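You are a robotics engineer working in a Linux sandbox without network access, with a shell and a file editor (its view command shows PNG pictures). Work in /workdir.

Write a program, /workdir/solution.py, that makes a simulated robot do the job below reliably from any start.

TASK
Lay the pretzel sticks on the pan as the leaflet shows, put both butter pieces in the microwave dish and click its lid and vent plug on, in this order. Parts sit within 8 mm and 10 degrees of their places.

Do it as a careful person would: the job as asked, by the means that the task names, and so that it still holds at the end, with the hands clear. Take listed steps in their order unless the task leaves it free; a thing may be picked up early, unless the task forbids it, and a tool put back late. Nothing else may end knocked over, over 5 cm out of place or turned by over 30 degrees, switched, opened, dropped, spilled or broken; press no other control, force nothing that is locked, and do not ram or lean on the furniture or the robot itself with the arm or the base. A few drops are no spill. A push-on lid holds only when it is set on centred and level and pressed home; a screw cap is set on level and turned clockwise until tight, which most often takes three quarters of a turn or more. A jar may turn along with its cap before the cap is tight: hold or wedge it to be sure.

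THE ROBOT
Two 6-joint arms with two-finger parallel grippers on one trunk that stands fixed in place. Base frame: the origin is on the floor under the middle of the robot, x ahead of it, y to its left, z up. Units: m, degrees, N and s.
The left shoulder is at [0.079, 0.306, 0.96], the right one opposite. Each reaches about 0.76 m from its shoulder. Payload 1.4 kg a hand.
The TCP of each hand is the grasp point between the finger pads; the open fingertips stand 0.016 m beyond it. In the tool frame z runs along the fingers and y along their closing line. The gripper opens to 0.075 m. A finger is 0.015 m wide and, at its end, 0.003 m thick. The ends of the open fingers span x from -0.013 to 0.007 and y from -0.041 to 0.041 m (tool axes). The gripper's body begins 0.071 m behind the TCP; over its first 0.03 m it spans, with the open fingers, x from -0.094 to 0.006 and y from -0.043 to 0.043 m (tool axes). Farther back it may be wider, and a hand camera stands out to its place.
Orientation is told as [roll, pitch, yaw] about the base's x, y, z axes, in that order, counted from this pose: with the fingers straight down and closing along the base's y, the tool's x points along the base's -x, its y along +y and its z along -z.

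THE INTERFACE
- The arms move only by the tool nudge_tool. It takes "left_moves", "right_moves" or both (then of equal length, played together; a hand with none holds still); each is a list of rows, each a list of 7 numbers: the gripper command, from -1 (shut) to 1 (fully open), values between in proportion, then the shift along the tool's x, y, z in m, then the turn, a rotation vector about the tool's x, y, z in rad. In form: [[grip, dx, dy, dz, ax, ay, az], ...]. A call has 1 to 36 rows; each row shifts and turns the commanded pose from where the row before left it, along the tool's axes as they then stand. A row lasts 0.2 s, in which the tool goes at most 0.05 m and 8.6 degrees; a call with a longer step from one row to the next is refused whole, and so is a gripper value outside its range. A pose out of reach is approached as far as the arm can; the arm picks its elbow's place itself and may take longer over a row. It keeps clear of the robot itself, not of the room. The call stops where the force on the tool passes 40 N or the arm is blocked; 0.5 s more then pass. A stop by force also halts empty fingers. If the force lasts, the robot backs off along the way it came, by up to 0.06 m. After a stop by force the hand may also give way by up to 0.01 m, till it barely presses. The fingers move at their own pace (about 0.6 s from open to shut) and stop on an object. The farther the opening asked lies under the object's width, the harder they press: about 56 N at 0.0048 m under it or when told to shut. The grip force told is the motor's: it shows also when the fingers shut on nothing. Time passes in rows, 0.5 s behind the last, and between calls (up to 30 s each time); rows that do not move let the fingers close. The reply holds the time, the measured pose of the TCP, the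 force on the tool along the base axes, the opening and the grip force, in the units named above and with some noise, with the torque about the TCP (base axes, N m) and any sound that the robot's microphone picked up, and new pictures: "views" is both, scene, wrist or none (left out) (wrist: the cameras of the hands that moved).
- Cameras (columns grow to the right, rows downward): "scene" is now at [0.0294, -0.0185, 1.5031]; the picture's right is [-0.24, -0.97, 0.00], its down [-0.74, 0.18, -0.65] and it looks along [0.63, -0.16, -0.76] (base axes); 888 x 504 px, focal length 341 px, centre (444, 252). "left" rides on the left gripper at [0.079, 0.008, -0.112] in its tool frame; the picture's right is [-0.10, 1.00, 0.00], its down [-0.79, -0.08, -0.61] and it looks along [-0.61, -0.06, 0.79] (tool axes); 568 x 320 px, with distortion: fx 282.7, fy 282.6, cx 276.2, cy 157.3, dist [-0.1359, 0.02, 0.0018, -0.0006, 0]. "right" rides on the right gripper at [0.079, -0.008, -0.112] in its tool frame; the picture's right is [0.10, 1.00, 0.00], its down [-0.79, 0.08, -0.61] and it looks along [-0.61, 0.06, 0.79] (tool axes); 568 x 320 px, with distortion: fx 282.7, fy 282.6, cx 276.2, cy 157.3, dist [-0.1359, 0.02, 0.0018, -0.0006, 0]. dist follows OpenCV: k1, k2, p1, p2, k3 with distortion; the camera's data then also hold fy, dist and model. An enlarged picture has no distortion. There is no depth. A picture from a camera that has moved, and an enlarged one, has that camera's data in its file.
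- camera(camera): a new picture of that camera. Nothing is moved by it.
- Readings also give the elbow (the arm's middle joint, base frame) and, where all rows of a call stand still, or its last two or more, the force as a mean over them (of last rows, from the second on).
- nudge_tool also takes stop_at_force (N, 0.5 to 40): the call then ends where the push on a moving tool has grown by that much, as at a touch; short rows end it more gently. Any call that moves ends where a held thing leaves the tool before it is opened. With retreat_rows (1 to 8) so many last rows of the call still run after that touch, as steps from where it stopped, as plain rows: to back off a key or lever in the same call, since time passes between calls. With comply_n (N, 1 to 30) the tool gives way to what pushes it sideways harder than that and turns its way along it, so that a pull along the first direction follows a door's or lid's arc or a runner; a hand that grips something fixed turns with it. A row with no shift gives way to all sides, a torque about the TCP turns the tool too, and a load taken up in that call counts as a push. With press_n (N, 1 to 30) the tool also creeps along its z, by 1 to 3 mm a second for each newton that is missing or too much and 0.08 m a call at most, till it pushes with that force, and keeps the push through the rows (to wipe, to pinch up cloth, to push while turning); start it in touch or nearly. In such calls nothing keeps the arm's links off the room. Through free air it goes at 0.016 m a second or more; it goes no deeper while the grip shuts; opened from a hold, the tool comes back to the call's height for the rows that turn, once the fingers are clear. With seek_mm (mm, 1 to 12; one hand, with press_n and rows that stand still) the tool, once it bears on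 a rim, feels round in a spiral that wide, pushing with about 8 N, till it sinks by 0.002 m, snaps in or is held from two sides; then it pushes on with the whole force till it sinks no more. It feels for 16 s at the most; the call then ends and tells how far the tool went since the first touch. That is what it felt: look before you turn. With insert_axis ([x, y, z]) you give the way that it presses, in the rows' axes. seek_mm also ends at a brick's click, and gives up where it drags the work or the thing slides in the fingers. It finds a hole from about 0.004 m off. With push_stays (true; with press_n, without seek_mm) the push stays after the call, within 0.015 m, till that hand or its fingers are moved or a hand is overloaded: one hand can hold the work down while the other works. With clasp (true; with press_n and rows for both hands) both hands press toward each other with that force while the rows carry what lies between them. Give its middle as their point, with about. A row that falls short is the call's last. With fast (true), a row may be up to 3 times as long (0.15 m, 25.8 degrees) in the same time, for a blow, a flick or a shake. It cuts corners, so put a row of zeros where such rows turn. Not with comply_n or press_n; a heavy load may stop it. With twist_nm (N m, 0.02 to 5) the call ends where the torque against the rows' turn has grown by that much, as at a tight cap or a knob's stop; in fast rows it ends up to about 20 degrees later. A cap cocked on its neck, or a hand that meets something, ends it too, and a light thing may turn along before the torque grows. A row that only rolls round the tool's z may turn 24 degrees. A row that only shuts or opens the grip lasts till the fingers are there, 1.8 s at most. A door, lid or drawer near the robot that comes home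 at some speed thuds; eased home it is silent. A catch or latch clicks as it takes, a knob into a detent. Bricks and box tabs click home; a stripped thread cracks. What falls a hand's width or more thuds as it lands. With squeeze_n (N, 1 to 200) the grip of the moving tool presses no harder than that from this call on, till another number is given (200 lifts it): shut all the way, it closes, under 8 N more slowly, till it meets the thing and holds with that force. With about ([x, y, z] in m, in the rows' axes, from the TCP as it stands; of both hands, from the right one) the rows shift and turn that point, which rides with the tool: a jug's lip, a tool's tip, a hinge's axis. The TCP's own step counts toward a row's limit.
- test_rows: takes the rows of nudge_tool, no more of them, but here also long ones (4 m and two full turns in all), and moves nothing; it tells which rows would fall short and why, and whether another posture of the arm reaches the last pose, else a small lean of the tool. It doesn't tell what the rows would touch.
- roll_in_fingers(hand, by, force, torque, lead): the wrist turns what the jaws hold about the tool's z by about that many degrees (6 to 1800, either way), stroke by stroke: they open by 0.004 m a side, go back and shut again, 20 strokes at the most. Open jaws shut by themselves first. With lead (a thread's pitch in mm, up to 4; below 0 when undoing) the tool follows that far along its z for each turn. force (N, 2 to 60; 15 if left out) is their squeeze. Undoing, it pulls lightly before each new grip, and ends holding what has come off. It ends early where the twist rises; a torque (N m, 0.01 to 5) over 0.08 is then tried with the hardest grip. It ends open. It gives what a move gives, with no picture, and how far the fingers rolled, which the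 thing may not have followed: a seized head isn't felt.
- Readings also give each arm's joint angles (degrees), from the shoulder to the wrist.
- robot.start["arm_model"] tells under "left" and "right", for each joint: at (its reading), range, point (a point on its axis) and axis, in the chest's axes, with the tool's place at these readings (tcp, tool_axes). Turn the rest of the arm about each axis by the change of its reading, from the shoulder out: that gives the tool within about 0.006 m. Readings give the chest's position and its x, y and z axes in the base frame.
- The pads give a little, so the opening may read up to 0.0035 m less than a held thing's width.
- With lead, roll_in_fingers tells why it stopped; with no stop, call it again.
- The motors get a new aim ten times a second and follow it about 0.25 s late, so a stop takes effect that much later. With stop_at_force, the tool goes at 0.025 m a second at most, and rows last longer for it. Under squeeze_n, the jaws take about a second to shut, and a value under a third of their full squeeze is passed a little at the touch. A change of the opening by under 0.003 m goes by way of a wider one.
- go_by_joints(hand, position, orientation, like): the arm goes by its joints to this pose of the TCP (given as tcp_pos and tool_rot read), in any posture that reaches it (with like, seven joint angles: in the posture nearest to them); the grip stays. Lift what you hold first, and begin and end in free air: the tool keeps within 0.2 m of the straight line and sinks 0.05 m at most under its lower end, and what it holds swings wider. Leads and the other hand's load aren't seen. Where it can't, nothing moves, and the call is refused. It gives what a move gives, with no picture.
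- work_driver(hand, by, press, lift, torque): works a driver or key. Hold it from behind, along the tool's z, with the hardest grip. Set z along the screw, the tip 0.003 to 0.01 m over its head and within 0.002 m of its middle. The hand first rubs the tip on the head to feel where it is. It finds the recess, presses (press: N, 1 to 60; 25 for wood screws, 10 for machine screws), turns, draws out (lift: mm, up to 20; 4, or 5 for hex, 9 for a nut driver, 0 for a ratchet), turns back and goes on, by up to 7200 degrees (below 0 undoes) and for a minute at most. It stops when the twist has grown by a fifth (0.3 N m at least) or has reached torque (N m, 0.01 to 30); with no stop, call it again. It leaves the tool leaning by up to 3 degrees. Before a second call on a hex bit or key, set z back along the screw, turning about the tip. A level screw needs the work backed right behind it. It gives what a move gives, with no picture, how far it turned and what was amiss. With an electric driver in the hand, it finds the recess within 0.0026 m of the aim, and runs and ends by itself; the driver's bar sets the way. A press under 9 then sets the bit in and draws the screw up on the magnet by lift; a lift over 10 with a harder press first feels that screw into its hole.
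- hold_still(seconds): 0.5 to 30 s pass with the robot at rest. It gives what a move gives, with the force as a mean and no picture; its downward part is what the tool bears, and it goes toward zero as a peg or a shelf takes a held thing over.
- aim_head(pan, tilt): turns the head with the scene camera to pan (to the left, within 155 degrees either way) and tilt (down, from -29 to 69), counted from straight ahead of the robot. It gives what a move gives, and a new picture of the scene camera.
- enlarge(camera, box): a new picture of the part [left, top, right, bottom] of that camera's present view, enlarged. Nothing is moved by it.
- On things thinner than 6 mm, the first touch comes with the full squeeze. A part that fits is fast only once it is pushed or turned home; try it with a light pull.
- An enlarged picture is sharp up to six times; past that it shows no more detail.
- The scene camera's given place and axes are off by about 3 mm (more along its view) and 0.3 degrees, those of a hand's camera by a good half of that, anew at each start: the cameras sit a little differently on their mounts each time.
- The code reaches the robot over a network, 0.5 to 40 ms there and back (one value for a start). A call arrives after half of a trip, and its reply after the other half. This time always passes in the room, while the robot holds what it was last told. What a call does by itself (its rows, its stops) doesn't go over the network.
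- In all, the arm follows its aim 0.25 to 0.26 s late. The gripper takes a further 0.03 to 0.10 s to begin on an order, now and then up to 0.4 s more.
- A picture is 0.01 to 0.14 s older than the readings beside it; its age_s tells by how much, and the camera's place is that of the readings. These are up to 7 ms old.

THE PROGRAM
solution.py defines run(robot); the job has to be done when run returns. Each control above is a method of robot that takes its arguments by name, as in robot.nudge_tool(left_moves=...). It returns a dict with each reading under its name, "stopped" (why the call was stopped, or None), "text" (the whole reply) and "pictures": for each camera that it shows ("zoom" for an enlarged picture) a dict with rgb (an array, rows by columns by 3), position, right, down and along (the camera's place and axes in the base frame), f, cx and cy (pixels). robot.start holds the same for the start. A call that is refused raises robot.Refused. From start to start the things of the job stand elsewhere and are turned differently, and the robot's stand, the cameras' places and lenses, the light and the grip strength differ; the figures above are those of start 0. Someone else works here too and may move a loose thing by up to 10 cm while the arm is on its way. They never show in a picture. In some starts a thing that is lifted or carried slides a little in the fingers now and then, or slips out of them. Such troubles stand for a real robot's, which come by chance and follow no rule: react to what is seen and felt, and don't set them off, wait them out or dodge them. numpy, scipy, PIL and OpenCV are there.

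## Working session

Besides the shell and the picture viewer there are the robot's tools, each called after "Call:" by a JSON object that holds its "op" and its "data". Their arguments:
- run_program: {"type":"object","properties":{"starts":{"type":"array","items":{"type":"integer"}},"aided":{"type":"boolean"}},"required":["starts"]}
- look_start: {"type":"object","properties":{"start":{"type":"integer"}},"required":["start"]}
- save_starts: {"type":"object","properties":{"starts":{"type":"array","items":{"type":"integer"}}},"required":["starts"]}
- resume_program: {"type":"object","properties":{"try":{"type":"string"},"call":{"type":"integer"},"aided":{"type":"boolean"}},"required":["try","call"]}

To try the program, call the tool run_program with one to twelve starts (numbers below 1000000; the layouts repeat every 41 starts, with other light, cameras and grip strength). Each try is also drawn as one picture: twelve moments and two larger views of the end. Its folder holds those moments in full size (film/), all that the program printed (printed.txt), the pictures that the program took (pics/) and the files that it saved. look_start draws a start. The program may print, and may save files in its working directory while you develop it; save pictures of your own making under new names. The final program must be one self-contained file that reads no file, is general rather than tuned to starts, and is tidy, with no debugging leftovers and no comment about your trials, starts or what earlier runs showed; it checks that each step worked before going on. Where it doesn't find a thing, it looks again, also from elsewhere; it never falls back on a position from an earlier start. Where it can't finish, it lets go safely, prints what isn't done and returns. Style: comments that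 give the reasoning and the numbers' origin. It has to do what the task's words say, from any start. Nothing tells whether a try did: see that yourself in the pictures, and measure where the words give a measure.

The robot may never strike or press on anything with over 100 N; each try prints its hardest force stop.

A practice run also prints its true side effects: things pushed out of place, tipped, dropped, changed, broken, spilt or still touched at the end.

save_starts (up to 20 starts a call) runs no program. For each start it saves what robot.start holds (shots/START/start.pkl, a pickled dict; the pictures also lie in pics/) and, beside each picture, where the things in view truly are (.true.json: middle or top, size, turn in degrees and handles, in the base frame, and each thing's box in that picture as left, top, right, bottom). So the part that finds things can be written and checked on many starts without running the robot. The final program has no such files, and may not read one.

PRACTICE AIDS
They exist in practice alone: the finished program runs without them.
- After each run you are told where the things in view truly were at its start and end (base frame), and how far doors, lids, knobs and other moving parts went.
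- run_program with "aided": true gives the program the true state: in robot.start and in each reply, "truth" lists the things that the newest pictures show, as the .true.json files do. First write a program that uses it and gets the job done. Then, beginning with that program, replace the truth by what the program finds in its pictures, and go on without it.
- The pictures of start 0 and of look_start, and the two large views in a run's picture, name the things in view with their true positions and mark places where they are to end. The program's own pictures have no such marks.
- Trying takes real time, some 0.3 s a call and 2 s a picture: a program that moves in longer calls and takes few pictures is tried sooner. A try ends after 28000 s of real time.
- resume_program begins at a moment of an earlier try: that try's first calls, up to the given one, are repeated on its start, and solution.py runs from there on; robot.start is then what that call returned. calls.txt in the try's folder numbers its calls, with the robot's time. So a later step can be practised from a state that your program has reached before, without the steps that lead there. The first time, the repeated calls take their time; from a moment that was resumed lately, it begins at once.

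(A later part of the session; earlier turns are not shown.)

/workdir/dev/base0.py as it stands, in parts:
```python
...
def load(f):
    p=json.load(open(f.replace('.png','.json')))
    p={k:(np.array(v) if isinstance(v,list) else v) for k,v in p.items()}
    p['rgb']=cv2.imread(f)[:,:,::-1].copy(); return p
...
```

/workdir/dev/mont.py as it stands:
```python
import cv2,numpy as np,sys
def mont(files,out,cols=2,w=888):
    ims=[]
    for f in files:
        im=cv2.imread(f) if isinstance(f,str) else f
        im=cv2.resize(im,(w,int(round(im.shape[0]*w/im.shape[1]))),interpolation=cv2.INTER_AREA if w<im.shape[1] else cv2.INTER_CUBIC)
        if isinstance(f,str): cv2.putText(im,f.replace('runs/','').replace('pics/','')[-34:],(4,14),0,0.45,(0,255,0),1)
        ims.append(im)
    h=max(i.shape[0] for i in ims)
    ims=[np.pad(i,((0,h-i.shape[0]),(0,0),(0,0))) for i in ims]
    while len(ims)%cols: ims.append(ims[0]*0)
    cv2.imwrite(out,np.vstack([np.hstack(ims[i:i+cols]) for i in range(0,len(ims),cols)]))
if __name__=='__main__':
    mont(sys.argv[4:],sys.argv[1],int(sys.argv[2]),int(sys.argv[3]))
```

Call:
{"op": "run_program", "data": {"starts": [0,11,1,2,3,4,6], "aided": true}}

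```text
start 0: the program ran to its end; ended at 124 s after 64 calls; force stops 0; side effects: none; picture: runs/011_start0/film.png
truly, at the start (base frame, m): fluted pan middle [0.531, -0.096, 0.734], turned -91.0 degrees; salted pretzel stick middle [0.465, 0.412, 0.751], turned 12.0 degrees; rye pretzel stick middle [0.533, 0.212, 0.751], turned -1.0 degrees; salted pretzel stick middle [0.535, 0.353, 0.751], turned -1.0 degrees; rye pretzel stick middle [0.415, 0.302, 0.746], turned -1.0 degrees; salted pretzel stick middle [0.381, -0.075, 0.737], turned 97.0 degrees; rye pretzel stick middle [0.525, 0.156, 0.751], turned 172.0 degrees; salted pretzel stick middle [0.534, 0.259, 0.751], turned 0.0 degrees; microwave dish middle [0.496, -0.404, 0.748], turned -92.0 degrees; whole butter stick middle [0.396, -0.437, 0.747], turned -95.0 degrees; half butter stick middle [0.391, -0.332, 0.747], turned 82.0 degrees; microwave dish lid middle [0.595, -0.405, 0.737], turned -90.0 degrees; vent plug middle [0.33, -0.319, 0.736], turned 46.0 degrees; plug rest middle [0.377, -0.21, 0.731], turned -90.0 degrees; dough board middle [0.532, 0.259, 0.732], turned -90.0 degrees; butter board middle [0.399, -0.392, 0.728], turned -95.0 degrees
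truly, at the end (base frame, m): fluted pan middle [0.531, -0.098, 0.734], turned -91.0 degrees; salted pretzel stick middle [0.527, -0.126, 0.751], turned 30.0 degrees; rye pretzel stick middle [0.559, 0.088, 0.75], turned -1.0 degrees; salted pretzel stick middle [0.572, 0.141, 0.751], turned -1.0 degrees; rye pretzel stick middle [0.406, 0.285, 0.745], turned -19.0 degrees; salted pretzel stick middle [0.529, -0.22, 0.741], turned -2.0 degrees; rye pretzel stick middle [0.544, 0.065, 0.737], turned 179.0 degrees; salted pretzel stick middle [0.561, 0.114, 0.751], turned -1.0 degrees; microwave dish middle [0.496, -0.404, 0.748], turned -92.0 degrees; whole butter stick middle [0.396, -0.437, 0.747], turned -95.0 degrees; half butter stick middle [0.391, -0.332, 0.747], turned 82.0 degrees; microwave dish lid middle [0.595, -0.405, 0.737], turned -90.0 degrees; vent plug middle [0.33, -0.319, 0.736], turned 46.0 degrees; caddy handle middle [0.392, -0.655, 0.751], turned 0.0 degrees; butter board middle [0.399, -0.392, 0.728], turned -95.0 degrees; caddy slat middle [0.447, -0.65, 0.753], turned -90.0 degrees
Setback: the left arm stopped in row 29 (left hand): the held thing left the tool; the commanded pose is now the measured one
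CRASH

start 11: the program ran to its end; ended at 220 s after 123 calls; force stops 0; side effects: none; picture: runs/011_start11/film.png
truly, at the start (base frame, m): fluted pan middle [0.42, -0.063, 0.734], turned -92.0 degrees; salted pretzel stick middle [0.41, 0.439, 0.751], turned 0.0 degrees; rye pretzel stick middle [0.291, 0.255, 0.737], turned 98.0 degrees; salted pretzel stick middle [0.414, 0.392, 0.751], turned -1.0 degrees; rye pretzel stick middle [0.405, 0.345, 0.751], turned 1.0 degrees; salted pretzel stick middle [0.401, 0.246, 0.751], turned -173.0 degrees; rye pretzel stick middle [0.302, 0.136, 0.748], turned -10.0 degrees; salted pretzel stick middle [0.413, 0.298, 0.751], turned 0.0 degrees; microwave dish middle [0.396, -0.352, 0.748], turned -88.0 degrees; whole butter stick middle [0.292, -0.397, 0.747], turned -95.0 degrees; half butter stick middle [0.303, -0.276, 0.747], turned -95.0 degrees; microwave dish lid middle [0.495, -0.355, 0.737], turned -90.0 degrees; vent plug middle [0.299, -0.017, 0.736], turned 75.0 degrees; plug rest middle [0.277, -0.16, 0.731], turned -90.0 degrees; butter board middle [0.296, -0.352, 0.728], turned -95.0 degrees; dough board middle [0.41, 0.298, 0.732], turned -90.0 degrees
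truly, at the end (base frame, m): fluted pan middle [0.42, -0.063, 0.734], turned -92.0 degrees; salted pretzel stick middle [0.418, -0.104, 0.741], turned -2.0 degrees; rye pretzel stick middle [0.291, 0.255, 0.737], turned 98.0 degrees; salted pretzel stick middle [0.423, 0.059, 0.741], turned -2.0 degrees; rye pretzel stick middle [0.405, 0.345, 0.751], turned 1.0 degrees; salted pretzel stick middle [0.416, -0.186, 0.741], turned 178.0 degrees; rye pretzel stick middle [0.302, 0.136, 0.748], turned -10.0 degrees; salted pretzel stick middle [0.421, -0.023, 0.741], turned -2.0 degrees; microwave dish middle [0.396, -0.352, 0.748], turned -88.0 degrees; whole butter stick middle [0.292, -0.397, 0.747], turned -95.0 degrees; half butter stick middle [0.303, -0.276, 0.747], turned -95.0 degrees; microwave dish lid middle [0.495, -0.355, 0.737], turned -90.0 degrees; vent plug middle [0.299, -0.017, 0.736], turned 75.0 degrees; caddy handle middle [0.292, -0.605, 0.751], turned 0.0 degrees; caddy slat middle [0.347, -0.6, 0.753], turned -90.0 degrees; butter board middle [0.296, -0.352, 0.728], turned -95.0 degrees
Done.

start 1: the program ran to its end; ended at 216 s after 110 calls; force stops 0; side effects: none; picture: runs/011_start1/film.png
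truly, at the start (base frame, m): fluted pan middle [0.533, -0.019, 0.734], turned -91.0 degrees; salted pretzel stick middle [0.573, 0.499, 0.751], turned -6.0 degrees; rye pretzel stick middle [0.526, 0.291, 0.751], turned -5.0 degrees; salted pretzel stick middle [0.538, 0.432, 0.751], turned -5.0 degrees; rye pretzel stick middle [0.386, 0.424, 0.737], turned -97.0 degrees; salted pretzel stick middle [0.376, 0.231, 0.737], turned 100.0 degrees; rye pretzel stick middle [0.523, 0.197, 0.751], turned -4.0 degrees; salted pretzel stick middle [0.531, 0.338, 0.751], turned -4.0 degrees; microwave dish middle [0.487, -0.316, 0.748], turned -90.0 degrees; whole butter stick middle [0.399, -0.354, 0.747], turned -89.0 degrees; half butter stick middle [0.397, -0.232, 0.747], turned -89.0 degrees; microwave dish lid middle [0.624, -0.325, 0.737], turned -84.0 degrees; vent plug middle [0.333, -0.409, 0.736], turned -144.0 degrees; plug rest middle [0.377, -0.11, 0.731], turned -90.0 degrees; butter board middle [0.399, -0.309, 0.728], turned -89.0 degrees; dough board middle [0.528, 0.338, 0.732], turned -94.0 degrees
truly, at the end (base frame, m): fluted pan middle [0.533, -0.019, 0.734], turned -91.0 degrees; salted pretzel stick middle [0.573, 0.499, 0.751], turned -6.0 degrees; rye pretzel stick middle [0.526, 0.291, 0.751], turned -5.0 degrees; salted pretzel stick middle [0.53, -0.059, 0.741], turned -2.0 degrees; rye pretzel stick middle [0.386, 0.424, 0.737], turned -97.0 degrees; salted pretzel stick middle [0.532, -0.142, 0.741], turned -2.0 degrees; rye pretzel stick middle [0.523, 0.197, 0.751], turned -4.0 degrees; salted pretzel stick middle [0.533, 0.022, 0.741], turned -2.0 degrees; microwave dish middle [0.487, -0.316, 0.748], turned -90.0 degrees; whole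 butter stick middle [0.399, -0.354, 0.747], turned -89.0 degrees; half butter stick middle [0.397, -0.232, 0.747], turned -89.0 degrees; microwave dish lid middle [0.624, -0.325, 0.737], turned -84.0 degrees; vent plug middle [0.333, -0.409, 0.736], turned -144.0 degrees; dough board middle [0.528, 0.338, 0.732], turned -94.0 degrees; caddy handle middle [0.392, -0.555, 0.751], turned 0.0 degrees; caddy slat middle [0.447, -0.55, 0.753], turned -90.0 degrees
Setback: the salted stick is not where it was expected
Setback: the salted stick is not where it was expected
Setback: the salted stick is not where it was expected

start 2: the program ran to its end; ended at 220 s after 131 calls; force stops 0; side effects: none; picture: runs/011_start2/film.png
truly, at the start (base frame, m): fluted pan middle [0.57, 0.045, 0.734], turned -90.0 degrees; salted pretzel stick middle [0.563, 0.535, 0.751], turned 2.0 degrees; rye pretzel stick middle [0.57, 0.347, 0.751], turned 1.0 degrees; salted pretzel stick middle [0.568, 0.488, 0.751], turned 1.0 degrees; rye pretzel stick middle [0.561, 0.441, 0.751], turned 3.0 degrees; salted pretzel stick middle [0.525, 0.269, 0.751], turned -26.0 degrees; rye pretzel stick middle [0.41, 0.314, 0.737], turned -87.0 degrees; salted pretzel stick middle [0.57, 0.394, 0.751], turned 1.0 degrees; microwave dish middle [0.545, -0.226, 0.748], turned -92.0 degrees; whole butter stick middle [0.428, -0.285, 0.747], turned 147.0 degrees; half butter stick middle [0.456, -0.156, 0.747], turned -139.0 degrees; microwave dish lid middle [0.642, -0.259, 0.737], turned -91.0 degrees; vent plug middle [0.432, 0.056, 0.736], turned 152.0 degrees; plug rest middle [0.427, -0.06, 0.731], turned -90.0 degrees; butter board middle [0.44, -0.255, 0.728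], turned -90.0 degrees; dough board middle [0.567, 0.394, 0.732], turned -88.0 degrees
truly, at the end (base frame, m): fluted pan middle [0.57, 0.045, 0.734], turned -90.0 degrees; salted pretzel stick middle [0.571, -0.078, 0.741], turned 0.0 degrees; rye pretzel stick middle [0.57, 0.347, 0.751], turned 1.0 degrees; salted pretzel stick middle [0.57, 0.003, 0.741], turned 0.0 degrees; rye pretzel stick middle [0.561, 0.441, 0.751], turned 3.0 degrees; salted pretzel stick middle [0.57, 0.086, 0.741], turned 0.0 degrees; rye pretzel stick middle [0.41, 0.314, 0.737], turned -87.0 degrees; salted pretzel stick middle [0.57, 0.167, 0.741], turned 0.0 degrees; microwave dish middle [0.545, -0.226, 0.748], turned -92.0 degrees; whole butter stick middle [0.428, -0.285, 0.747], turned 147.0 degrees; half butter stick middle [0.456, -0.156, 0.747], turned -139.0 degrees; microwave dish lid middle [0.642, -0.259, 0.737], turned -91.0 degrees; vent plug middle [0.432, 0.056, 0.736], turned 152.0 degrees; caddy handle middle [0.442, -0.505, 0.751], turned 0.0 degrees; caddy slat middle [0.497, -0.5, 0.753], turned -90.0 degrees; caddy slat middle [0.542, -0.5, 0.753], turned -90.0 degrees
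Done.

start 3: the program ran to its end; ended at 236 s after 123 calls; force stops 0; side effects: butter stick is still touched; picture: runs/011_start3/film.png
truly, at the start (base frame, m): fluted pan middle [0.414, -0.098, 0.734], turned -85.0 degrees; salted pretzel stick middle [0.41, 0.389, 0.751], turned 0.0 degrees; rye pretzel stick middle [0.411, 0.201, 0.751], turned -1.0 degrees; salted pretzel stick middle [0.414, 0.342, 0.751], turned -1.0 degrees; rye pretzel stick middle [0.405, 0.295, 0.751], turned 1.0 degrees; salted pretzel stick middle [0.288, 0.11, 0.746], turned 169.0 degrees; rye pretzel stick middle [0.268, 0.25, 0.737], turned -108.0 degrees; salted pretzel stick middle [0.413, 0.248, 0.751], turned 0.0 degrees; microwave dish middle [0.382, -0.398, 0.748], turned -84.0 degrees; whole butter stick middle [0.286, -0.452, 0.747], turned -90.0 degrees; half butter stick middle [0.286, -0.298, 0.747], turned 152.0 degrees; microwave dish lid middle [0.496, -0.405, 0.737], turned -95.0 degrees; vent plug middle [0.28, -0.065, 0.736], turned -91.0 degrees; plug rest middle [0.277, -0.21, 0.731], turned -90.0 degrees; butter board middle [0.285, -0.407, 0.728], turned -90.0 degrees; dough board middle [0.41, 0.248, 0.732], turned -90.0 degrees
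truly, at the end (base frame, m): fluted pan middle [0.414, -0.098, 0.734], turned -85.0 degrees; salted pretzel stick middle [0.41, 0.389, 0.751], turned 0.0 degrees; rye pretzel stick middle [0.411, 0.201, 0.751], turned -1.0 degrees; salted pretzel stick middle [0.414, 0.342, 0.751], turned -1.0 degrees; rye pretzel stick middle [0.405, 0.295, 0.751], turned 1.0 degrees; salted pretzel stick middle [0.288, 0.11, 0.746], turned 169.0 degrees; rye pretzel stick middle [0.268, 0.25, 0.737], turned -108.0 degrees; salted pretzel stick middle [0.413, 0.248, 0.751], turned 0.0 degrees; microwave dish middle [0.398, -0.42, 0.748], turned -87.0 degrees; whole butter stick middle [0.4, -0.448, 0.792], turned -87.0 degrees; half butter stick middle [0.286, -0.298, 0.747], turned 152.0 degrees; microwave dish lid middle [0.496, -0.405, 0.737], turned -95.0 degrees; vent plug middle [0.28, -0.065, 0.736], turned -91.0 degrees; butter board middle [0.285, -0.407, 0.728], turned -90.0 degrees; caddy end board middle [0.439, -0.65, 0.837], turned 0.0 degrees; caddy slat middle [0.392, -0.65, 0.753], turned -90.0 degrees
Setback: the fingers didn't get down round the whole butter stick
Setback: the fingers didn't get down round the whole butter stick
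Setback: the whole butter stick is not where it was expected

start 4: the program ran to its end; ended at 208 s after 77 calls; force stops 0; side effects: butter board tipped; butter board on the floor; butter half on the floor; picture: runs/011_start4/film.png
truly, at the start (base frame, m): fluted pan middle [0.439, -0.042, 0.734], turned -90.0 degrees; salted pretzel stick middle [0.437, 0.443, 0.751], turned -5.0 degrees; rye pretzel stick middle [0.425, 0.301, 0.751], turned -152.0 degrees; salted pretzel stick middle [0.437, 0.396, 0.751], turned -6.0 degrees; rye pretzel stick middle [0.275, 0.303, 0.737], turned 87.0 degrees; salted pretzel stick middle [0.413, 0.21, 0.751], turned -4.0 degrees; rye pretzel stick middle [0.418, 0.162, 0.751], turned -5.0 degrees; salted pretzel stick middle [0.248, 0.125, 0.737], turned -82.0 degrees; microwave dish middle [0.38, -0.347, 0.748], turned -93.0 degrees; whole butter stick middle [0.27, -0.403, 0.747], turned -93.0 degrees; half butter stick middle [0.245, -0.285, 0.747], turned 43.0 degrees; microwave dish lid middle [0.48, -0.369, 0.737], turned -89.0 degrees; vent plug middle [0.267, -0.064, 0.736], turned 2.0 degrees; dough board middle [0.425, 0.303, 0.732], turned -95.0 degrees; plug rest middle [0.277, -0.16, 0.731], turned -90.0 degrees; butter board middle [0.273, -0.358, 0.728], turned -93.0 degrees
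truly, at the end (base frame, m): fluted pan middle [0.453, -0.035, 0.734], turned -86.0 degrees; salted pretzel stick middle [0.437, 0.443, 0.751], turned -5.0 degrees; rye pretzel stick middle [0.425, 0.301, 0.751], turned -152.0 degrees; salted pretzel stick middle [0.437, 0.396, 0.751], turned -6.0 degrees; rye pretzel stick middle [0.275, 0.303, 0.737], turned 87.0 degrees; salted pretzel stick middle [0.413, 0.21, 0.751], turned -4.0 degrees; rye pretzel stick middle [0.418, 0.162, 0.751], turned -5.0 degrees; salted pretzel stick middle [0.248, 0.125, 0.737], turned -82.0 degrees; microwave dish middle [0.368, -0.289, 0.748], turned 107.0 degrees; whole butter stick middle [0.377, -0.309, 0.754], turned -86.0 degrees; half butter stick middle [0.122, -0.242, 0.016], turned -141.0 degrees; microwave dish lid middle [0.501, -0.376, 0.737], turned -101.0 degrees; vent plug middle [0.267, -0.064, 0.736], turned 2.0 degrees; caddy slat middle [0.392, -0.6, 0.753], turned -90.0 degrees; caddy end board middle [0.439, -0.6, 0.837], turned 0.0 degrees; caddy slat middle [0.347, -0.6, 0.753], turned -90.0 degrees
Setback: the whole butter stick is not where it was expected
Setback: the whole butter stick is not where it was expected
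Setback: the whole butter stick is not where it was expected

start 6: the program ran to its end; ended at 192 s after 80 calls; force stops 0; side effects: none; picture: runs/011_start6/film.png
truly, at the start (base frame, m): fluted pan middle [0.587, -0.007, 0.734], turned -88.0 degrees; salted pretzel stick middle [0.502, 0.479, 0.751], turned 0.0 degrees; rye pretzel stick middle [0.581, 0.292, 0.751], turned 0.0 degrees; salted pretzel stick middle [0.426, 0.362, 0.737], turned 100.0 degrees; rye pretzel stick middle [0.574, 0.386, 0.751], turned 2.0 degrees; salted pretzel stick middle [0.576, 0.245, 0.751], turned 2.0 degrees; rye pretzel stick middle [0.585, 0.198, 0.751], turned 0.0 degrees; salted pretzel stick middle [0.582, 0.339, 0.751], turned 0.0 degrees; microwave dish middle [0.547, -0.32, 0.748], turned -89.0 degrees; whole butter stick middle [0.442, -0.346, 0.747], turned -123.0 degrees; half butter stick middle [0.413, 0.021, 0.741], turned -69.0 degrees; microwave dish lid middle [0.645, -0.305, 0.737], turned -90.0 degrees; vent plug middle [0.408, -0.051, 0.736], turned -37.0 degrees; plug rest middle [0.427, -0.11, 0.731], turned -90.0 degrees; butter board middle [0.437, -0.304, 0.728], turned -95.0 degrees; dough board middle [0.579, 0.339, 0.732], turned -90.0 degrees
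truly, at the end (base frame, m): fluted pan middle [0.587, -0.007, 0.734], turned -88.0 degrees; salted pretzel stick middle [0.502, 0.479, 0.751], turned 0.0 degrees; rye pretzel stick middle [0.581, 0.292, 0.751], turned 0.0 degrees; salted pretzel stick middle [0.426, 0.362, 0.737], turned 100.0 degrees; rye pretzel stick middle [0.574, 0.386, 0.751], turned 2.0 degrees; salted pretzel stick middle [0.576, 0.245, 0.751], turned 2.0 degrees; rye pretzel stick middle [0.585, 0.198, 0.751], turned 0.0 degrees; salted pretzel stick middle [0.582, 0.339, 0.751], turned 0.0 degrees; microwave dish middle [0.586, -0.295, 0.748], turned -97.0 degrees; whole butter stick middle [0.588, -0.257, 0.744], turned 83.0 degrees; half butter stick middle [0.413, 0.021, 0.741], turned -69.0 degrees; microwave dish lid middle [0.66, -0.306, 0.738], turned -97.0 degrees; vent plug middle [0.408, -0.051, 0.736], turned -37.0 degrees; plug rest middle [0.427, -0.11, 0.731], turned -90.0 degrees; butter board middle [0.437, -0.304, 0.728], turned -95.0 degrees; leaflet middle [0.793, -0.244, 0.83], turned -87.0 degrees
Setback: the fingers didn't get down round the whole butter stick
Setback: the half butter stick is not to be seen
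Setback: the whole butter stick is not where it was expected
```

```bash
cd /workdir && sed -n '/CAL left/p;/CAL right/,$p' runs/011_start4/log.txt | cut -c1-210 | head -50; echo; sed -n '/CAL right/,$p' runs/011_start3/log.txt | cut -c1-200 | head -18
```

```text
CAL left off [ 0.3  0.3  0.8  2.3  3.2 -1.2] play [-1.4 -0.3  0.1 -0.3 -0.7 -0.1] sag [ 0.   0.1  0.1  0.2 -0.   0. ] base [14.6 -0.2 -1.6  0.7 -1.  -0.7] mount [-0.2  0.2  1.1  0.2  0.  -0. ] cast [-4.7 -1.9] 
CAL right off [-0.1  0.3 -0.3  4.1 -0.7  2.6] play [-1.5 -0.2  0.  -0.3 -0.9 -0. ] sag [ 0.  -0.1 -0.1  0.   0.1  0. ] base [15.4 -0.8  1.1 -0.6 -0.2 -0.3] mount [ 2.9 -0.3 -1.6 -0.   0.   0. ] cast [-5.5 -1.6]
SURVEY 31 15 
TAKE 31 whole butter stick (0.272 -0.404 0.747 y86 t0) right cost 0.2 grasp (-0.005 0.000 0.015 p15 y0 r0) to dish (-0.035 0.000 0.018 y0 t0) t=97
   berth c0.0 lean 0 lift 0.0 open 50
   r 32 n11 (0.275 -0.359 0.807 p15 y-94 r0) miss [-1.4  0.9 -1.5  0.1  0.5 -0.4] F [-0.8 -0.8  1.7] gap 75.0 
   look 33 d [ 1.8  2.  -2.9  0.7 -0.   0. ] | Lid 107/0.56/4.9, Dish 83/0.91/3.6, BB 64/0.84/1.7, WB 89/0.72/0.9 
   berth c0.0 lean 0 lift 0.0 open 50
   r 34 n4 (0.271 -0.399 0.788 p15 y-93 r0) miss [ 1.1  1.5 -0.3 -0.1 -0.2  0.3] F [-0.4  2.2  1.6] gap 49.9 
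   look 35 d [-0.2  0.2 -0.4  0.   0.1 -0. ] | Lid 57/0.41/2.6, Dish 92/0.89/1.2, BB 43/0.83/0.9, WB 76/0.74/0.4 
   r 36 n1 (0.271 -0.399 0.785 p15 y-93 r-0) miss [-4.4  2.1 -2.5  0.4  0.6  0.2] F [-1.5  1.7  1.2] gap 49.9 
   r 37 n2 (0.271 -0.399 0.785 p15 y-93 r-0) miss [ 1.5 -1.1  1.9 -0.1 -0.4  0. ] F [ 0.1 -0.3 -3.8] gap 49.9 
   r 38 n1 (0.271 -0.399 0.785 p15 y-93 r-0) miss [ 0.4 -0.5  1.  -0.  -0.3 -0.2] F [0.  0.2 1.1] gap 49.9 
   r 39 n5 (0.271 -0.399 0.762 p15 y-93 r-0) miss [-0.  -0.4  1.   0.  -0.1  0.1] F [0.2 0.1 1.5] gap 49.9 
   grip 40 (0,) {'squeeze_n': 12} gap 29.5
   r 41 n3 (0.270 -0.399 0.787 p15 y-93 r-0) miss [ 1.  -0.6 -0.1 -0.  -0.1 -0.1] F [-1.4  1.3 -2.9] gap 29.5 
   berth c0.2 lean 0 lift 0.0 open 37
   r 43 n49 (0.384 -0.333 0.802 p15 y87 r0) miss [ 0.3 -2.5  2.4 -0.1 -0.1 -0.5] F [-1.   0.2 -0.8] gap 29.5 
   look 44 d [ 0.7 -1.6 -0.2  0.   0.  -0.1] | Pan 23/0.49/0.7, Lid 96/0.87/2.8, Dish 45/0.97/1.4, ~BB 55/0.52/3.1, ~WB 54/0.62/7.6, HB 67/0.85/2.4 | held [-0.4  0.2  7.1  0.2  0.2  0.3]
   berth c0.1 lean 0 lift 0.0 open 37
   r 45 n4 (0.384 -0.320 0.804 p15 y87 r0) miss [ 0.1 -0.5  0.6 -0.1 -0.2  0. ] F [ 2.7 -0.1 -2.3] gap 29.5 
   r 46 n3 (0.384 -0.320 0.780 p15 y87 r0) miss [ 0.9 -0.4  0.8 -0.  -0.1 -0. ] F [ 0.4 -1.4  0.7] gap 29.5 
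   look 47 d [ 0.4 -0.9  0.1 -0.1 -0.  -0.1] | Lid 92/0.86/1.3, Dish 56/0.77/1.7, BB 53/0.47/1.7, WB 53/0.63/1.0, HB 67/0.86/1.3 | held [-0.3  0.3  7.5  0.2  0.3  0.2]
   berth c0.1 lean 0 lift 0.0 open 37
   !! 50 None ['heard: thud']
   !! 51 None ['heard: thud, thud']
   r 53 n212 (0.385 -0.305 0.777 p15 y-93 r-0) miss [-7.8 -1.2 -0.3  0.1  1.9  1.6] F [-2.3 -0.6  0.6] gap 29.5 
   r 54 n4 (0.385 -0.305 0.777 p15 y-93 r-0) miss [-7.4 -1.   0.1 -0.   1.8  0.7] F [-0.4 -0.4  0.1] gap 29.5 
   r 55 n3 (0.385 -0.305 0.777 p15 y-93 r-0) miss [-7.3 -0.8 -0.  -0.   1.7  0.7] F [-0.4 -1.  -1.4] gap 29.5 
   r 56 n3 (0.385 -0.305 0.777 p15 y-93 r-0) miss [-7.  -0.6  0.1 -0.3  1.6  0.7] F [-1.2 -1.1 -1.1] gap 29.5 
   r 57 n5 (0.385 -0.305 0.764 p15 y-93 r-0) miss [-8.2 -0.3  2.4 -0.2  1.9  0.8] F [-0.9 -0.8  4.4] gap 29.5 
   r 58 n3 (0.385 -0.305 0.764 p15 y-93 r-0) miss [-8.3 -0.9  2.4 -0.2  1.9  0.7] F [-2.3  1.7  4.1] gap 29.5 
   r 59 n3 (0.385 -0.305 0.764 p15 y-93 r-0) miss [-8.2 -0.9  2.2 -0.2  2.1  0.7] F [-3.4  0.   4.6] gap 29.5 
   grip 60 (0.037,) {} gap 37.5
   r 61 n5 (0.382 -0.306 0.805 p16 y-92 r-1) miss [ 2.7 -0.   0.2 -0.  -0.6  0.1] F [ 1.1 -0.3 -1.1] gap 37.5 
   look 62 d [-0.5 -0.4 -0.9 -0.   0.1 -0.1] | xLid 125/0.10/2.6, xDish 53/0.22/4.9, xBB 69/0.00/0.3, ~WB 69/0.80/9.2, xHB 69/0.09/0.4 
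   r 63 n11 (0.200 -0.500 0.980 p10 y-25 r0) miss [ 2.9 -2.7 -3.8  0.6  0.1  0.2] F [-0.6  1.3 -1.2] gap 37.5 
SURVEY 65 14 pan (0.456 -0.034 0.725 y94 t0) s0.45; dish (0.371 -0.290 0.725 y-73 t0) s0.16; lid (0.504 -0.377 0.735 y79 t0) s0.81; whole butter stick (0.385 -0.314 0.743 y94 t0) s0.38; half butter stick (0.225
TAKE 65 whole butter stick (0.385 -0.314 0.743 y94 t0) right cost 5.6 grasp (-0.020 0.000 0.015 p20 y0 r0) to dish (-0.035 0.000 0.018 y0 t0) t=368
   berth c5.0 lean 0 lift 0.0 open 39
   r 66 n20 (0.389 -0.374 0.803 p20 y94 r0) miss [ 3.9 -5.   2.5 -0.3 -0.8 -0.4] F [-0.6  0.2  1.1] gap 75.0 
SETBACK the whole butter stick is not where it was expected
   look 67 d [ 0.4 -0.8  0.1 -0.1 -0.2 -0. ] | Pan 30/0.72/1.5, Lid 104/0.85/1.5, Dish 126/0.92/0.4, xWB 89/0.19/5.6 
   r 68 n20 (0.200 -0.500 0.980 p10 y-25 r0) miss [ 2.9  0.2 -1.5  0.7  0.2  0.1] F [-0.3  1.5 -1.7] gap 75.0 
SURVEY 70 14 
TAKE 70 whole butter stick (0.385 -0.314 0.743 y94 t0) right cost 5.6 grasp (-0.020 0.000 0.015 p20 y0 r0) to dish (-0.035 0.000 0.018 y0 t0) t=415
   berth c5.0 lean 0 lift 0.0 open 39
   r 71 n20 (0.389 -0.374 0.803 p20 y94 r0) miss [ 2.8 -4.8  4.2 -0.5 -0.8 -0.6] F [0.1 0.3 1.8] gap 75.0 
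SETBACK the whole butter stick is not where it was expected
   look 72 d [ 0.2 -0.1  0.  -0.  -0.1 -0. ] | Pan 31/0.70/0.3, Lid 104/0.85/0.2, Dish 128/0.92/0.1, xWB 89/0.20/5.5 

CAL right off [-0.1 -0.1 -0.3  0.3 -1.4  1.6] play [-1.3 -0.2  0.  -0.2 -0.7 -0.2] sag [ 0.  -0.  -0.   0.1  0.   0. ] base [ 1.2  3.9  1.1 -0.6 -0.1 -0.1] mount [-2.5  1.3  3.5  0.   0.1  0. ] cast [
SURVEY 31 15 
TAKE 31 whole butter stick (0.287 -0.448 0.747 y90 t0) right cost 0.2 grasp (-0.005 0.000 0.015 p15 y0 r0) to dish (-0.035 0.000 0.018 y0 t0) t=115
   berth c0.0 lean 0 lift 0.0 open 50
   r 32 n11 (0.286 -0.403 0.807 p15 y-90 r0) miss [-1.6  0.2 -0.8  0.4  0.5 -0.2] F [-1.5 -0.9  1.1] gap 75.0 
   look 33 d [-0.4  1.9 -0.6  0.5 -0.1  0. ] | Lid 92/0.60/3.4, Dish 80/0.87/0.9, BB 62/0.85/2.1, WB 89/0.76/0.4 
   berth c0.0 lean 0 lift 0.0 open 50
   r 34 n4 (0.287 -0.443 0.788 p15 y-90 r0) miss [ 1.4  0.6  2.5  0.   0.1 -0. ] F [-2.2  1.6  1.5] gap 50.0 
   look 35 d [ 0.1  0.7 -0.5  0.1  0.   0. ] | Lid 54/0.43/2.7, Dish 90/0.91/0.9, BB 42/0.87/0.8, WB 70/0.75/0.6 
   r 36 n2 (0.287 -0.443 0.785 p15 y-90 r0) miss [ 1.   0.4  0.5 -0.2 -0.3 -0. ] F [0.6 0.4 1.3] gap 50.0 
   r 37 n4 (0.287 -0.443 0.762 p15 y-90 r0) miss [-0.2 -0.5 -0.8 -0.2 -0.3  0. ] F [0.5 1.6 1.8] gap 50.0 
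   grip 38 (0,) {'squeeze_n': 7} gap 30.1
   r 39 n3 (0.285 -0.443 0.785 p15 y-89 r-0) miss [-0.2  0.1 -1.  -0.1 -0.2 -0. ] F [ 0.2  0.  -3.9] gap 30.1 
   berth c0.3 lean 0 lift 0.0 open 37
   r 41 n51 (0.383 -0.377 0.800 p15 y95 r0) miss [ 0.8 -3.2  0.6 -0.3 -0.  -0.5] F [-0.6 -0.6 -0.1] gap 30.1 
   look 42 d [ 0.5 -2.2 -0.7  0.1 -0.1 -0.1] | Lid 94/0.85/2.7, Dish 43/0.98/1.0, xBB 59/0.64/6.3, ~WB 47/0.64/5.0, HB 51/0.78/3.6 | held [-0.7  0.1  4.5  0.  -1.8  0.1]
   berth c0.1 lean 0 lift 0.0 open 37
   r 43 n5 (0.382 -0.363 0.800 p13 y96 r0) miss [ 1.2 -0.7 -0.4  0.4 -0.  -0.1] F [ 3.5 -1.7 -2.7] gap 30.1 
```

```bash
cd /workdir && grep -h "grip.*squeeze" runs/011_start{0,11,1,2,3,4,6}/log.txt | awk '{printf "%s:%s ", $5,$7}'; echo; tail -32 runs/011_start0/log.txt | cut -c1-250 | grep -v "^    \|File"
```

```text
2}:22.1 2}:21.6 3}:21.8 3}:23.6 3}:23.6 3}:21.8 4.5}:23.0 4.5}:23.0 4.5}:21.6 7}:22.2 7}:21.9 7}:21.6 7}:21.9 7}:30.1 7}:29.8 7}:30.7 12}:29.5 20}:29.1 
SETBACK the left arm fell short
   l 64 n24 (0.200 0.500 0.980 p10 y25 r0) miss [ -10.9 -233.5  -53.4    3.7  -12.    -9.5] F [-0.5 -2.5 -1.4] gap 31.2 
Traceback (most recent call last):
<run_path>.Setback: the left arm fell short

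TRUTH sa[-507 -75 17 y13 t0] ry[-308 -3 17 y0 t0] sa[-449 -4 17 y0 t0] ry[-396 -123 12 y0 t9] sa[122 0 7 y-1 t0] ry[-252 -10 17 y-7 t0] sa[-355 -3 17 y1 t0] wh[36 -99 -1 y-3 t0] ha[-68 -107 -1 y-6 t0] mi[-2 99 -11 y2 t0] ve[-79 -169 -12 y-42 t0]
END calls 64 t=269 cpu 31
```

```bash
cd /workdir && grep -B14 -A2 "^SETBACK the left arm fell" runs/011_start0/log.txt | cut -c1-420; python3 - <<'E'
import pickle,numpy as np
np.set_printoptions(precision=3,suppress=True,linewidth=200)
R,V=pickle.load(open('runs/011_start0/rec.pkl','rb'))
for n,name,k,rep in R[-3:]:
    print(n,rep['left_tcp_pos'],rep['left_tool_rot'],rep['left_joint angles'])
print(np.array(R[-1][2]['left_moves'])[[0,1,2,3,4,5,10,15,20]])
E
grep -A6 "TAKE.*0.57. 0.[45]" runs/011_start1/log.txt | head -7 | cut -c1-250
```

```text
   l 54 n9 (0.380 0.396 0.804 p40 y13 r-0) miss [-1.6 -0.9 -1.  -0.2  0.3  0.2] F [0.  0.6 1. ] gap 74.9 
   look 55 d [ 0.2 -1.5  0.2 -0.5 -0.   0. ] | DB 38/0.72/5.4, SS 76/0.60/2.3, SS 57/0.53/2.4, SS 45/0.38/3.6, RS 37/0.60/1.4, RS 54/0.55/0.7, RS 68/0.45/1.2 
   berth c0.0 lean 0 lift 0.0 open 44
   l 56 n4 (0.419 0.404 0.785 p40 y13 r-0) miss [-1.8  0.1 -1.4 -0.2  0.   0.1] F [-2.5  0.   1.1] gap 43.9 
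   look 57 d [-0.3  0.1 -0.7 -0.   0.1  0.1] | DB 30/0.46/2.8, SS 76/0.59/1.5, SS 46/0.67/1.2, SS 43/0.42/1.7, RS 40/0.59/0.2, RS 61/0.38/0.8 
   l 58 n1 (0.419 0.404 0.782 p39 y13 r-0) miss [-0.6  0.7 -0.8 -0.1  0.1  0.2] F [-2.3 -0.3  0.9] gap 43.9 
   l 59 n4 (0.419 0.404 0.759 p39 y13 r-0) miss [-1.3 -0.6 -0.5 -0.1  0.3 -0. ] F [-0.5 -0.1  0.8] gap 43.9 
   grip 60 (0,) {'squeeze_n': 2} gap 21.6
   l 61 n3 (0.418 0.404 0.785 p40 y12 r0) miss [ 0.9  0.4 -0.1 -0.   0.  -0. ] F [-0.6 -0.3 -2.7] gap 21.6 
   berth c9.4 lean 0 lift 6.0 open 32
   !! 62 stopped in row 29 (left hand): the held thing left the tool; the commanded pose is now the measured one ['stopped in row 29 (left hand): the held thing left the tool; the commanded pose is now the measured one']
SETBACK the left arm stopped in row 29 (left hand): the held thing left the tool; the commanded pose is now the measured one
   l 62 n28 (0.482 -0.135 0.800 p40 y-1 r-0) miss [ 3.8 -0.9 17.7 -0.1 -1.   0.4] F [ 4.5 -5.  -1.7] gap 17.9 
   grip 63 (0.0315,) {} gap 31.2
SETBACK the left arm fell short
   l 64 n24 (0.200 0.500 0.980 p10 y25 r0) miss [ -10.9 -233.5  -53.4    3.7  -12.    -9.5] F [-0.5 -2.5 -1.4] gap 31.2 
Traceback (most recent call last):
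62 [0.483, -0.138, 0.8187] [3.5, -40.6, -5.6] [51.7, 74.8, 0.0, 26.9, 50.2, 120.7, 39.6]
63 [0.4834, -0.1375, 0.8186] [3.6, -40.5, -5.6] [51.7, 74.9, 0.0, 26.7, 50.4, 120.7, 39.5]
64 [0.1852, 0.2649, 0.9268] [1.7, -21.8, 11.5] [22.7, -42.9, 0.0, 143.3, 62.1, 103.5, 32.4]
[[-0.16  -0.007  0.003 -0.013  0.005 -0.004 -0.01 ]
 [-0.16   0.009  0.01  -0.011  0.001  0.015 -0.004]
 [-0.16   0.01   0.015 -0.013 -0.006  0.014 -0.009]
 [-0.16   0.012  0.019 -0.015 -0.008  0.017 -0.01 ]
 [-0.16   0.014  0.022 -0.017 -0.008  0.019 -0.012]
 [-0.16   0.016  0.024 -0.018 -0.009  0.021 -0.013]
 [-0.16   0.02   0.034 -0.019 -0.009  0.027 -0.019]
 [-0.16  -0.015  0.037 -0.007 -0.006  0.025 -0.028]
 [-0.16  -0.01   0.024 -0.004 -0.002  0.023 -0.018]]
```

View /workdir/runs/011_start0/film.png

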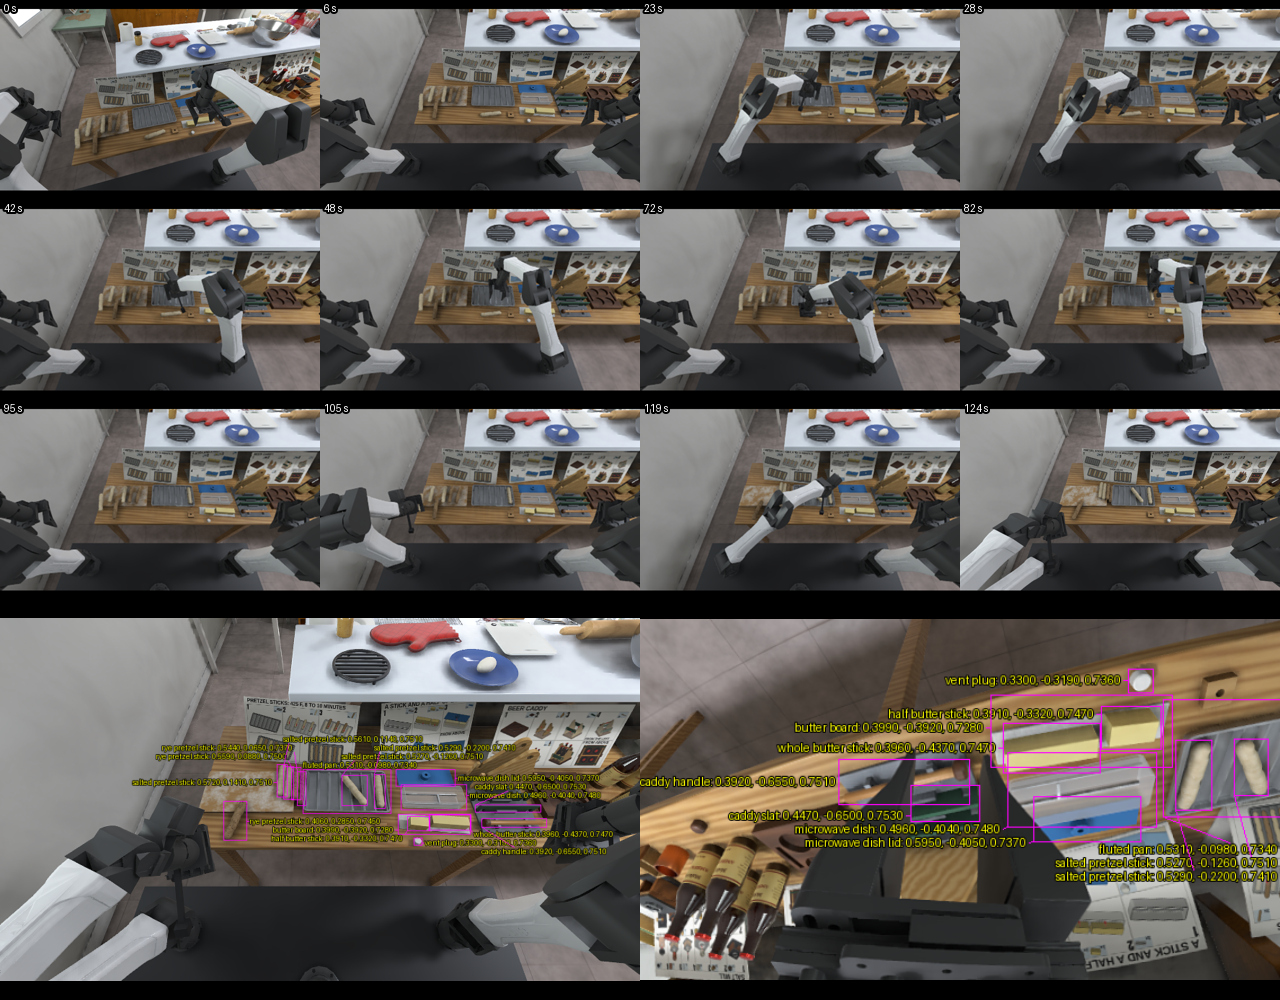

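```bash
cd /workdir && python3 - <<'E'
import pickle,numpy as np
R,V=pickle.load(open('runs/011_start0/rec.pkl','rb'))
print([l for l in R[-1][3]['text'].split('\n') if 'reach' in l])
for s in (11,1,2):
  R,V=pickle.load(open(f'runs/011_start{s}/rec.pkl','rb'))
  print(s,[max(rep['left_gripper_force'],rep['right_gripper_force']) for n,name,k,rep in R if 'squeeze_n' in k])
E
tail -9 runs/011_start1/log.txt | cut -c1-250; grep -o "salted stick (0.5[0-9]* 0.[45][^;]*" runs/011_start1/log.txt | head -3;  grep -h "held \[" runs/011_start{11,1,2}/log.txt | sed 's/.*held//' | tr '\n' ' '; grep -h TRUTH runs/011_start{11,1,2}/log.txt | grep -o "sa\[[-0-9]* [-0-9]* 7 [^]]*" | tr '\n' ' '; python3 dev/mont.py /tmp/m.png 2 800 runs/011_start1/v109.jpg runs/011_start4/v044.jpg
```

```text
["left hand out of reach, approached as far as the arm can: row 16 (row 16: the arm would meet the robot's body; short by 0.02 m and 1.0 degrees)"]
11 [5.4, 2.7, 3.3, 5.9]
1 [3.6, 2.8, 6.5]
2 [4.8, 5.1, 5.1, 5.6]
   l 106 n13 (0.200 0.500 0.980 p10 y25 r0) miss [ 1.4 -0.5 -0.5  0.3 -0.4 -0.4] F [ 1.  -0.3 -3. ] gap 74.9 
SURVEY 108 15 
TAKE 108 salted stick (0.590 0.510 0.737 y173 t0) left cost 25.4 grasp (0.038 0.000 0.008 p40 y0 r0) to pan (0.123 0.000 0.015 y90 t0) t=429
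   berth c14.0 lean 6 lift 6.0 open 44
   l 109 n13 (0.588 0.508 0.796 p40 y-2 r-8) miss [-2.2  4.   0.2 -0.1  0.3  0.5] F [-5.3 -2.6  0.4] gap 74.9 
SETBACK the salted stick is not where it was expected
   look 110 d [-0.2 -0.3 -0.5 -0.1  0.1  0. ] | DB 32/0.67/1.0, xSS 54/0.06/6.0 
TRUTH sa[-519 31 17 y-5 t0] ry[-310 -12 17 y-4 t0] sa[40 -2 7 y-1 t0] ry[-440 -155 3 y-6 t0] sa[123 1 7 y-1 t0] ry[-216 -14 17 y-3 t0] sa[-41 -1 7 y-1 t0] wh[38 -88 -1 y1 t0] ha[-84 -90 -1 y1 t0] mi[9 137 -11 y6 t0] ve[93 -154 -12 y36 t0]
END calls 110 t=444 cpu 67
salted stick (0.589 0.508 0.737 y173 t0) s0.33
salted stick (0.542 0.431 0.751 y175 t0) s0.29
salted stick (0.542 0.434 0.751 y175 t0) left cost 8.9 grasp (-0.021 0.000 0.009 p30 y0 r0) to pan (-0.041 0.000 0.015 y90 t0) t=191
 [ 0.9 -0.1  0.2  0.2 -0.   0.1]  [ 1.2 -0.1  0.3  0.3 -0.1  0.2]  [ 0.1  0.   0.  -0.   0.  -0.1]  [ 0.1  0.   0.   0.   0.1 -0. ]  [ 0.1 -0.   0.1 -0.   0.2 -0.1]  [ 0.1 -0.   0.1 -0.   0.3 -0. ]  [ 0.4  0.   0.1 -0.   0.1  0. ]  [0.7 0.  0.2 0.  0.1 0. ]  [ 0.6  0.   0.2 -0.2 -0.1 -0.2]  [ 1.   0.   0.3 -0.3 -0.3 -0.2]  [ 0.5 -0.1  0.1  0.1 -0.1  0. ]  [ 0.7 -0.1  0.1  0.1 -0.2  0. ]  [ 0. -0. -0.  0. -0.  0.]  [ 0.1 -0.  -0.   0.  -0.1  0. ]  [ 0.8 -0.1  0.2 -0.1 -0.  -0.2]  [ 1.2 -0.1  0.2  0.  -0.2 -0.2]  [ 1.2 -0.   0.3  0.   0.2  0. ]  [ 1.6 -0.   0.4  0.   0.3  0. ]  [ 0.7  0.1  0.2 -0.   0.  -0. ]  [ 1.   0.1  0.2  0.   0.1 -0. ]  [ 0.3  0.1  0.1 -0.  -0.  -0. ]  [ 0.4  0.1  0.1 -0.  -0.  -0. ] sa[41 -1 7 y0 t0 sa[-122 -1 7 y0 t0 sa[123 0 7 y-0 t0 sa[-40 -0 7 y0 t0 sa[40 -2 7 y-1 t0 sa[123 1 7 y-1 t0 sa[-41 -1 7 y-1 t0 sa[123 1 7 y0 t0 sa[42 0 7 y0 t0 sa[-41 0 7 y0 t0 sa[-122 0 7 y0 t0 [ WARN:0@0.019] global loadsave.cpp:275 findDecoder imread_('runs/011_start1/v109.jpg'): can't open/read file: check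 file path/integrity
Traceback (most recent call last):
  File "/workdir/dev/mont.py", line 14, in <module>
    mont(sys.argv[4:],sys.argv[1],int(sys.argv[2]),int(sys.argv[3]))
    ~~~~^^^^^^^^^^^^^^^^^^^^^^^^^^^^^^^^^^^^^^^^^^^^^^^^^^^^^^^^^^^^
  File "/workdir/dev/mont.py", line 6, in mont
    im=cv2.resize(im,(w,int(round(im.shape[0]*w/im.shape[1]))),interpolation=cv2.INTER_AREA if w<im.shape[1] else cv2.INTER_CUBIC)
                                  ^^^^^^^^
AttributeError: 'NoneType' object has no attribute 'shape'
```

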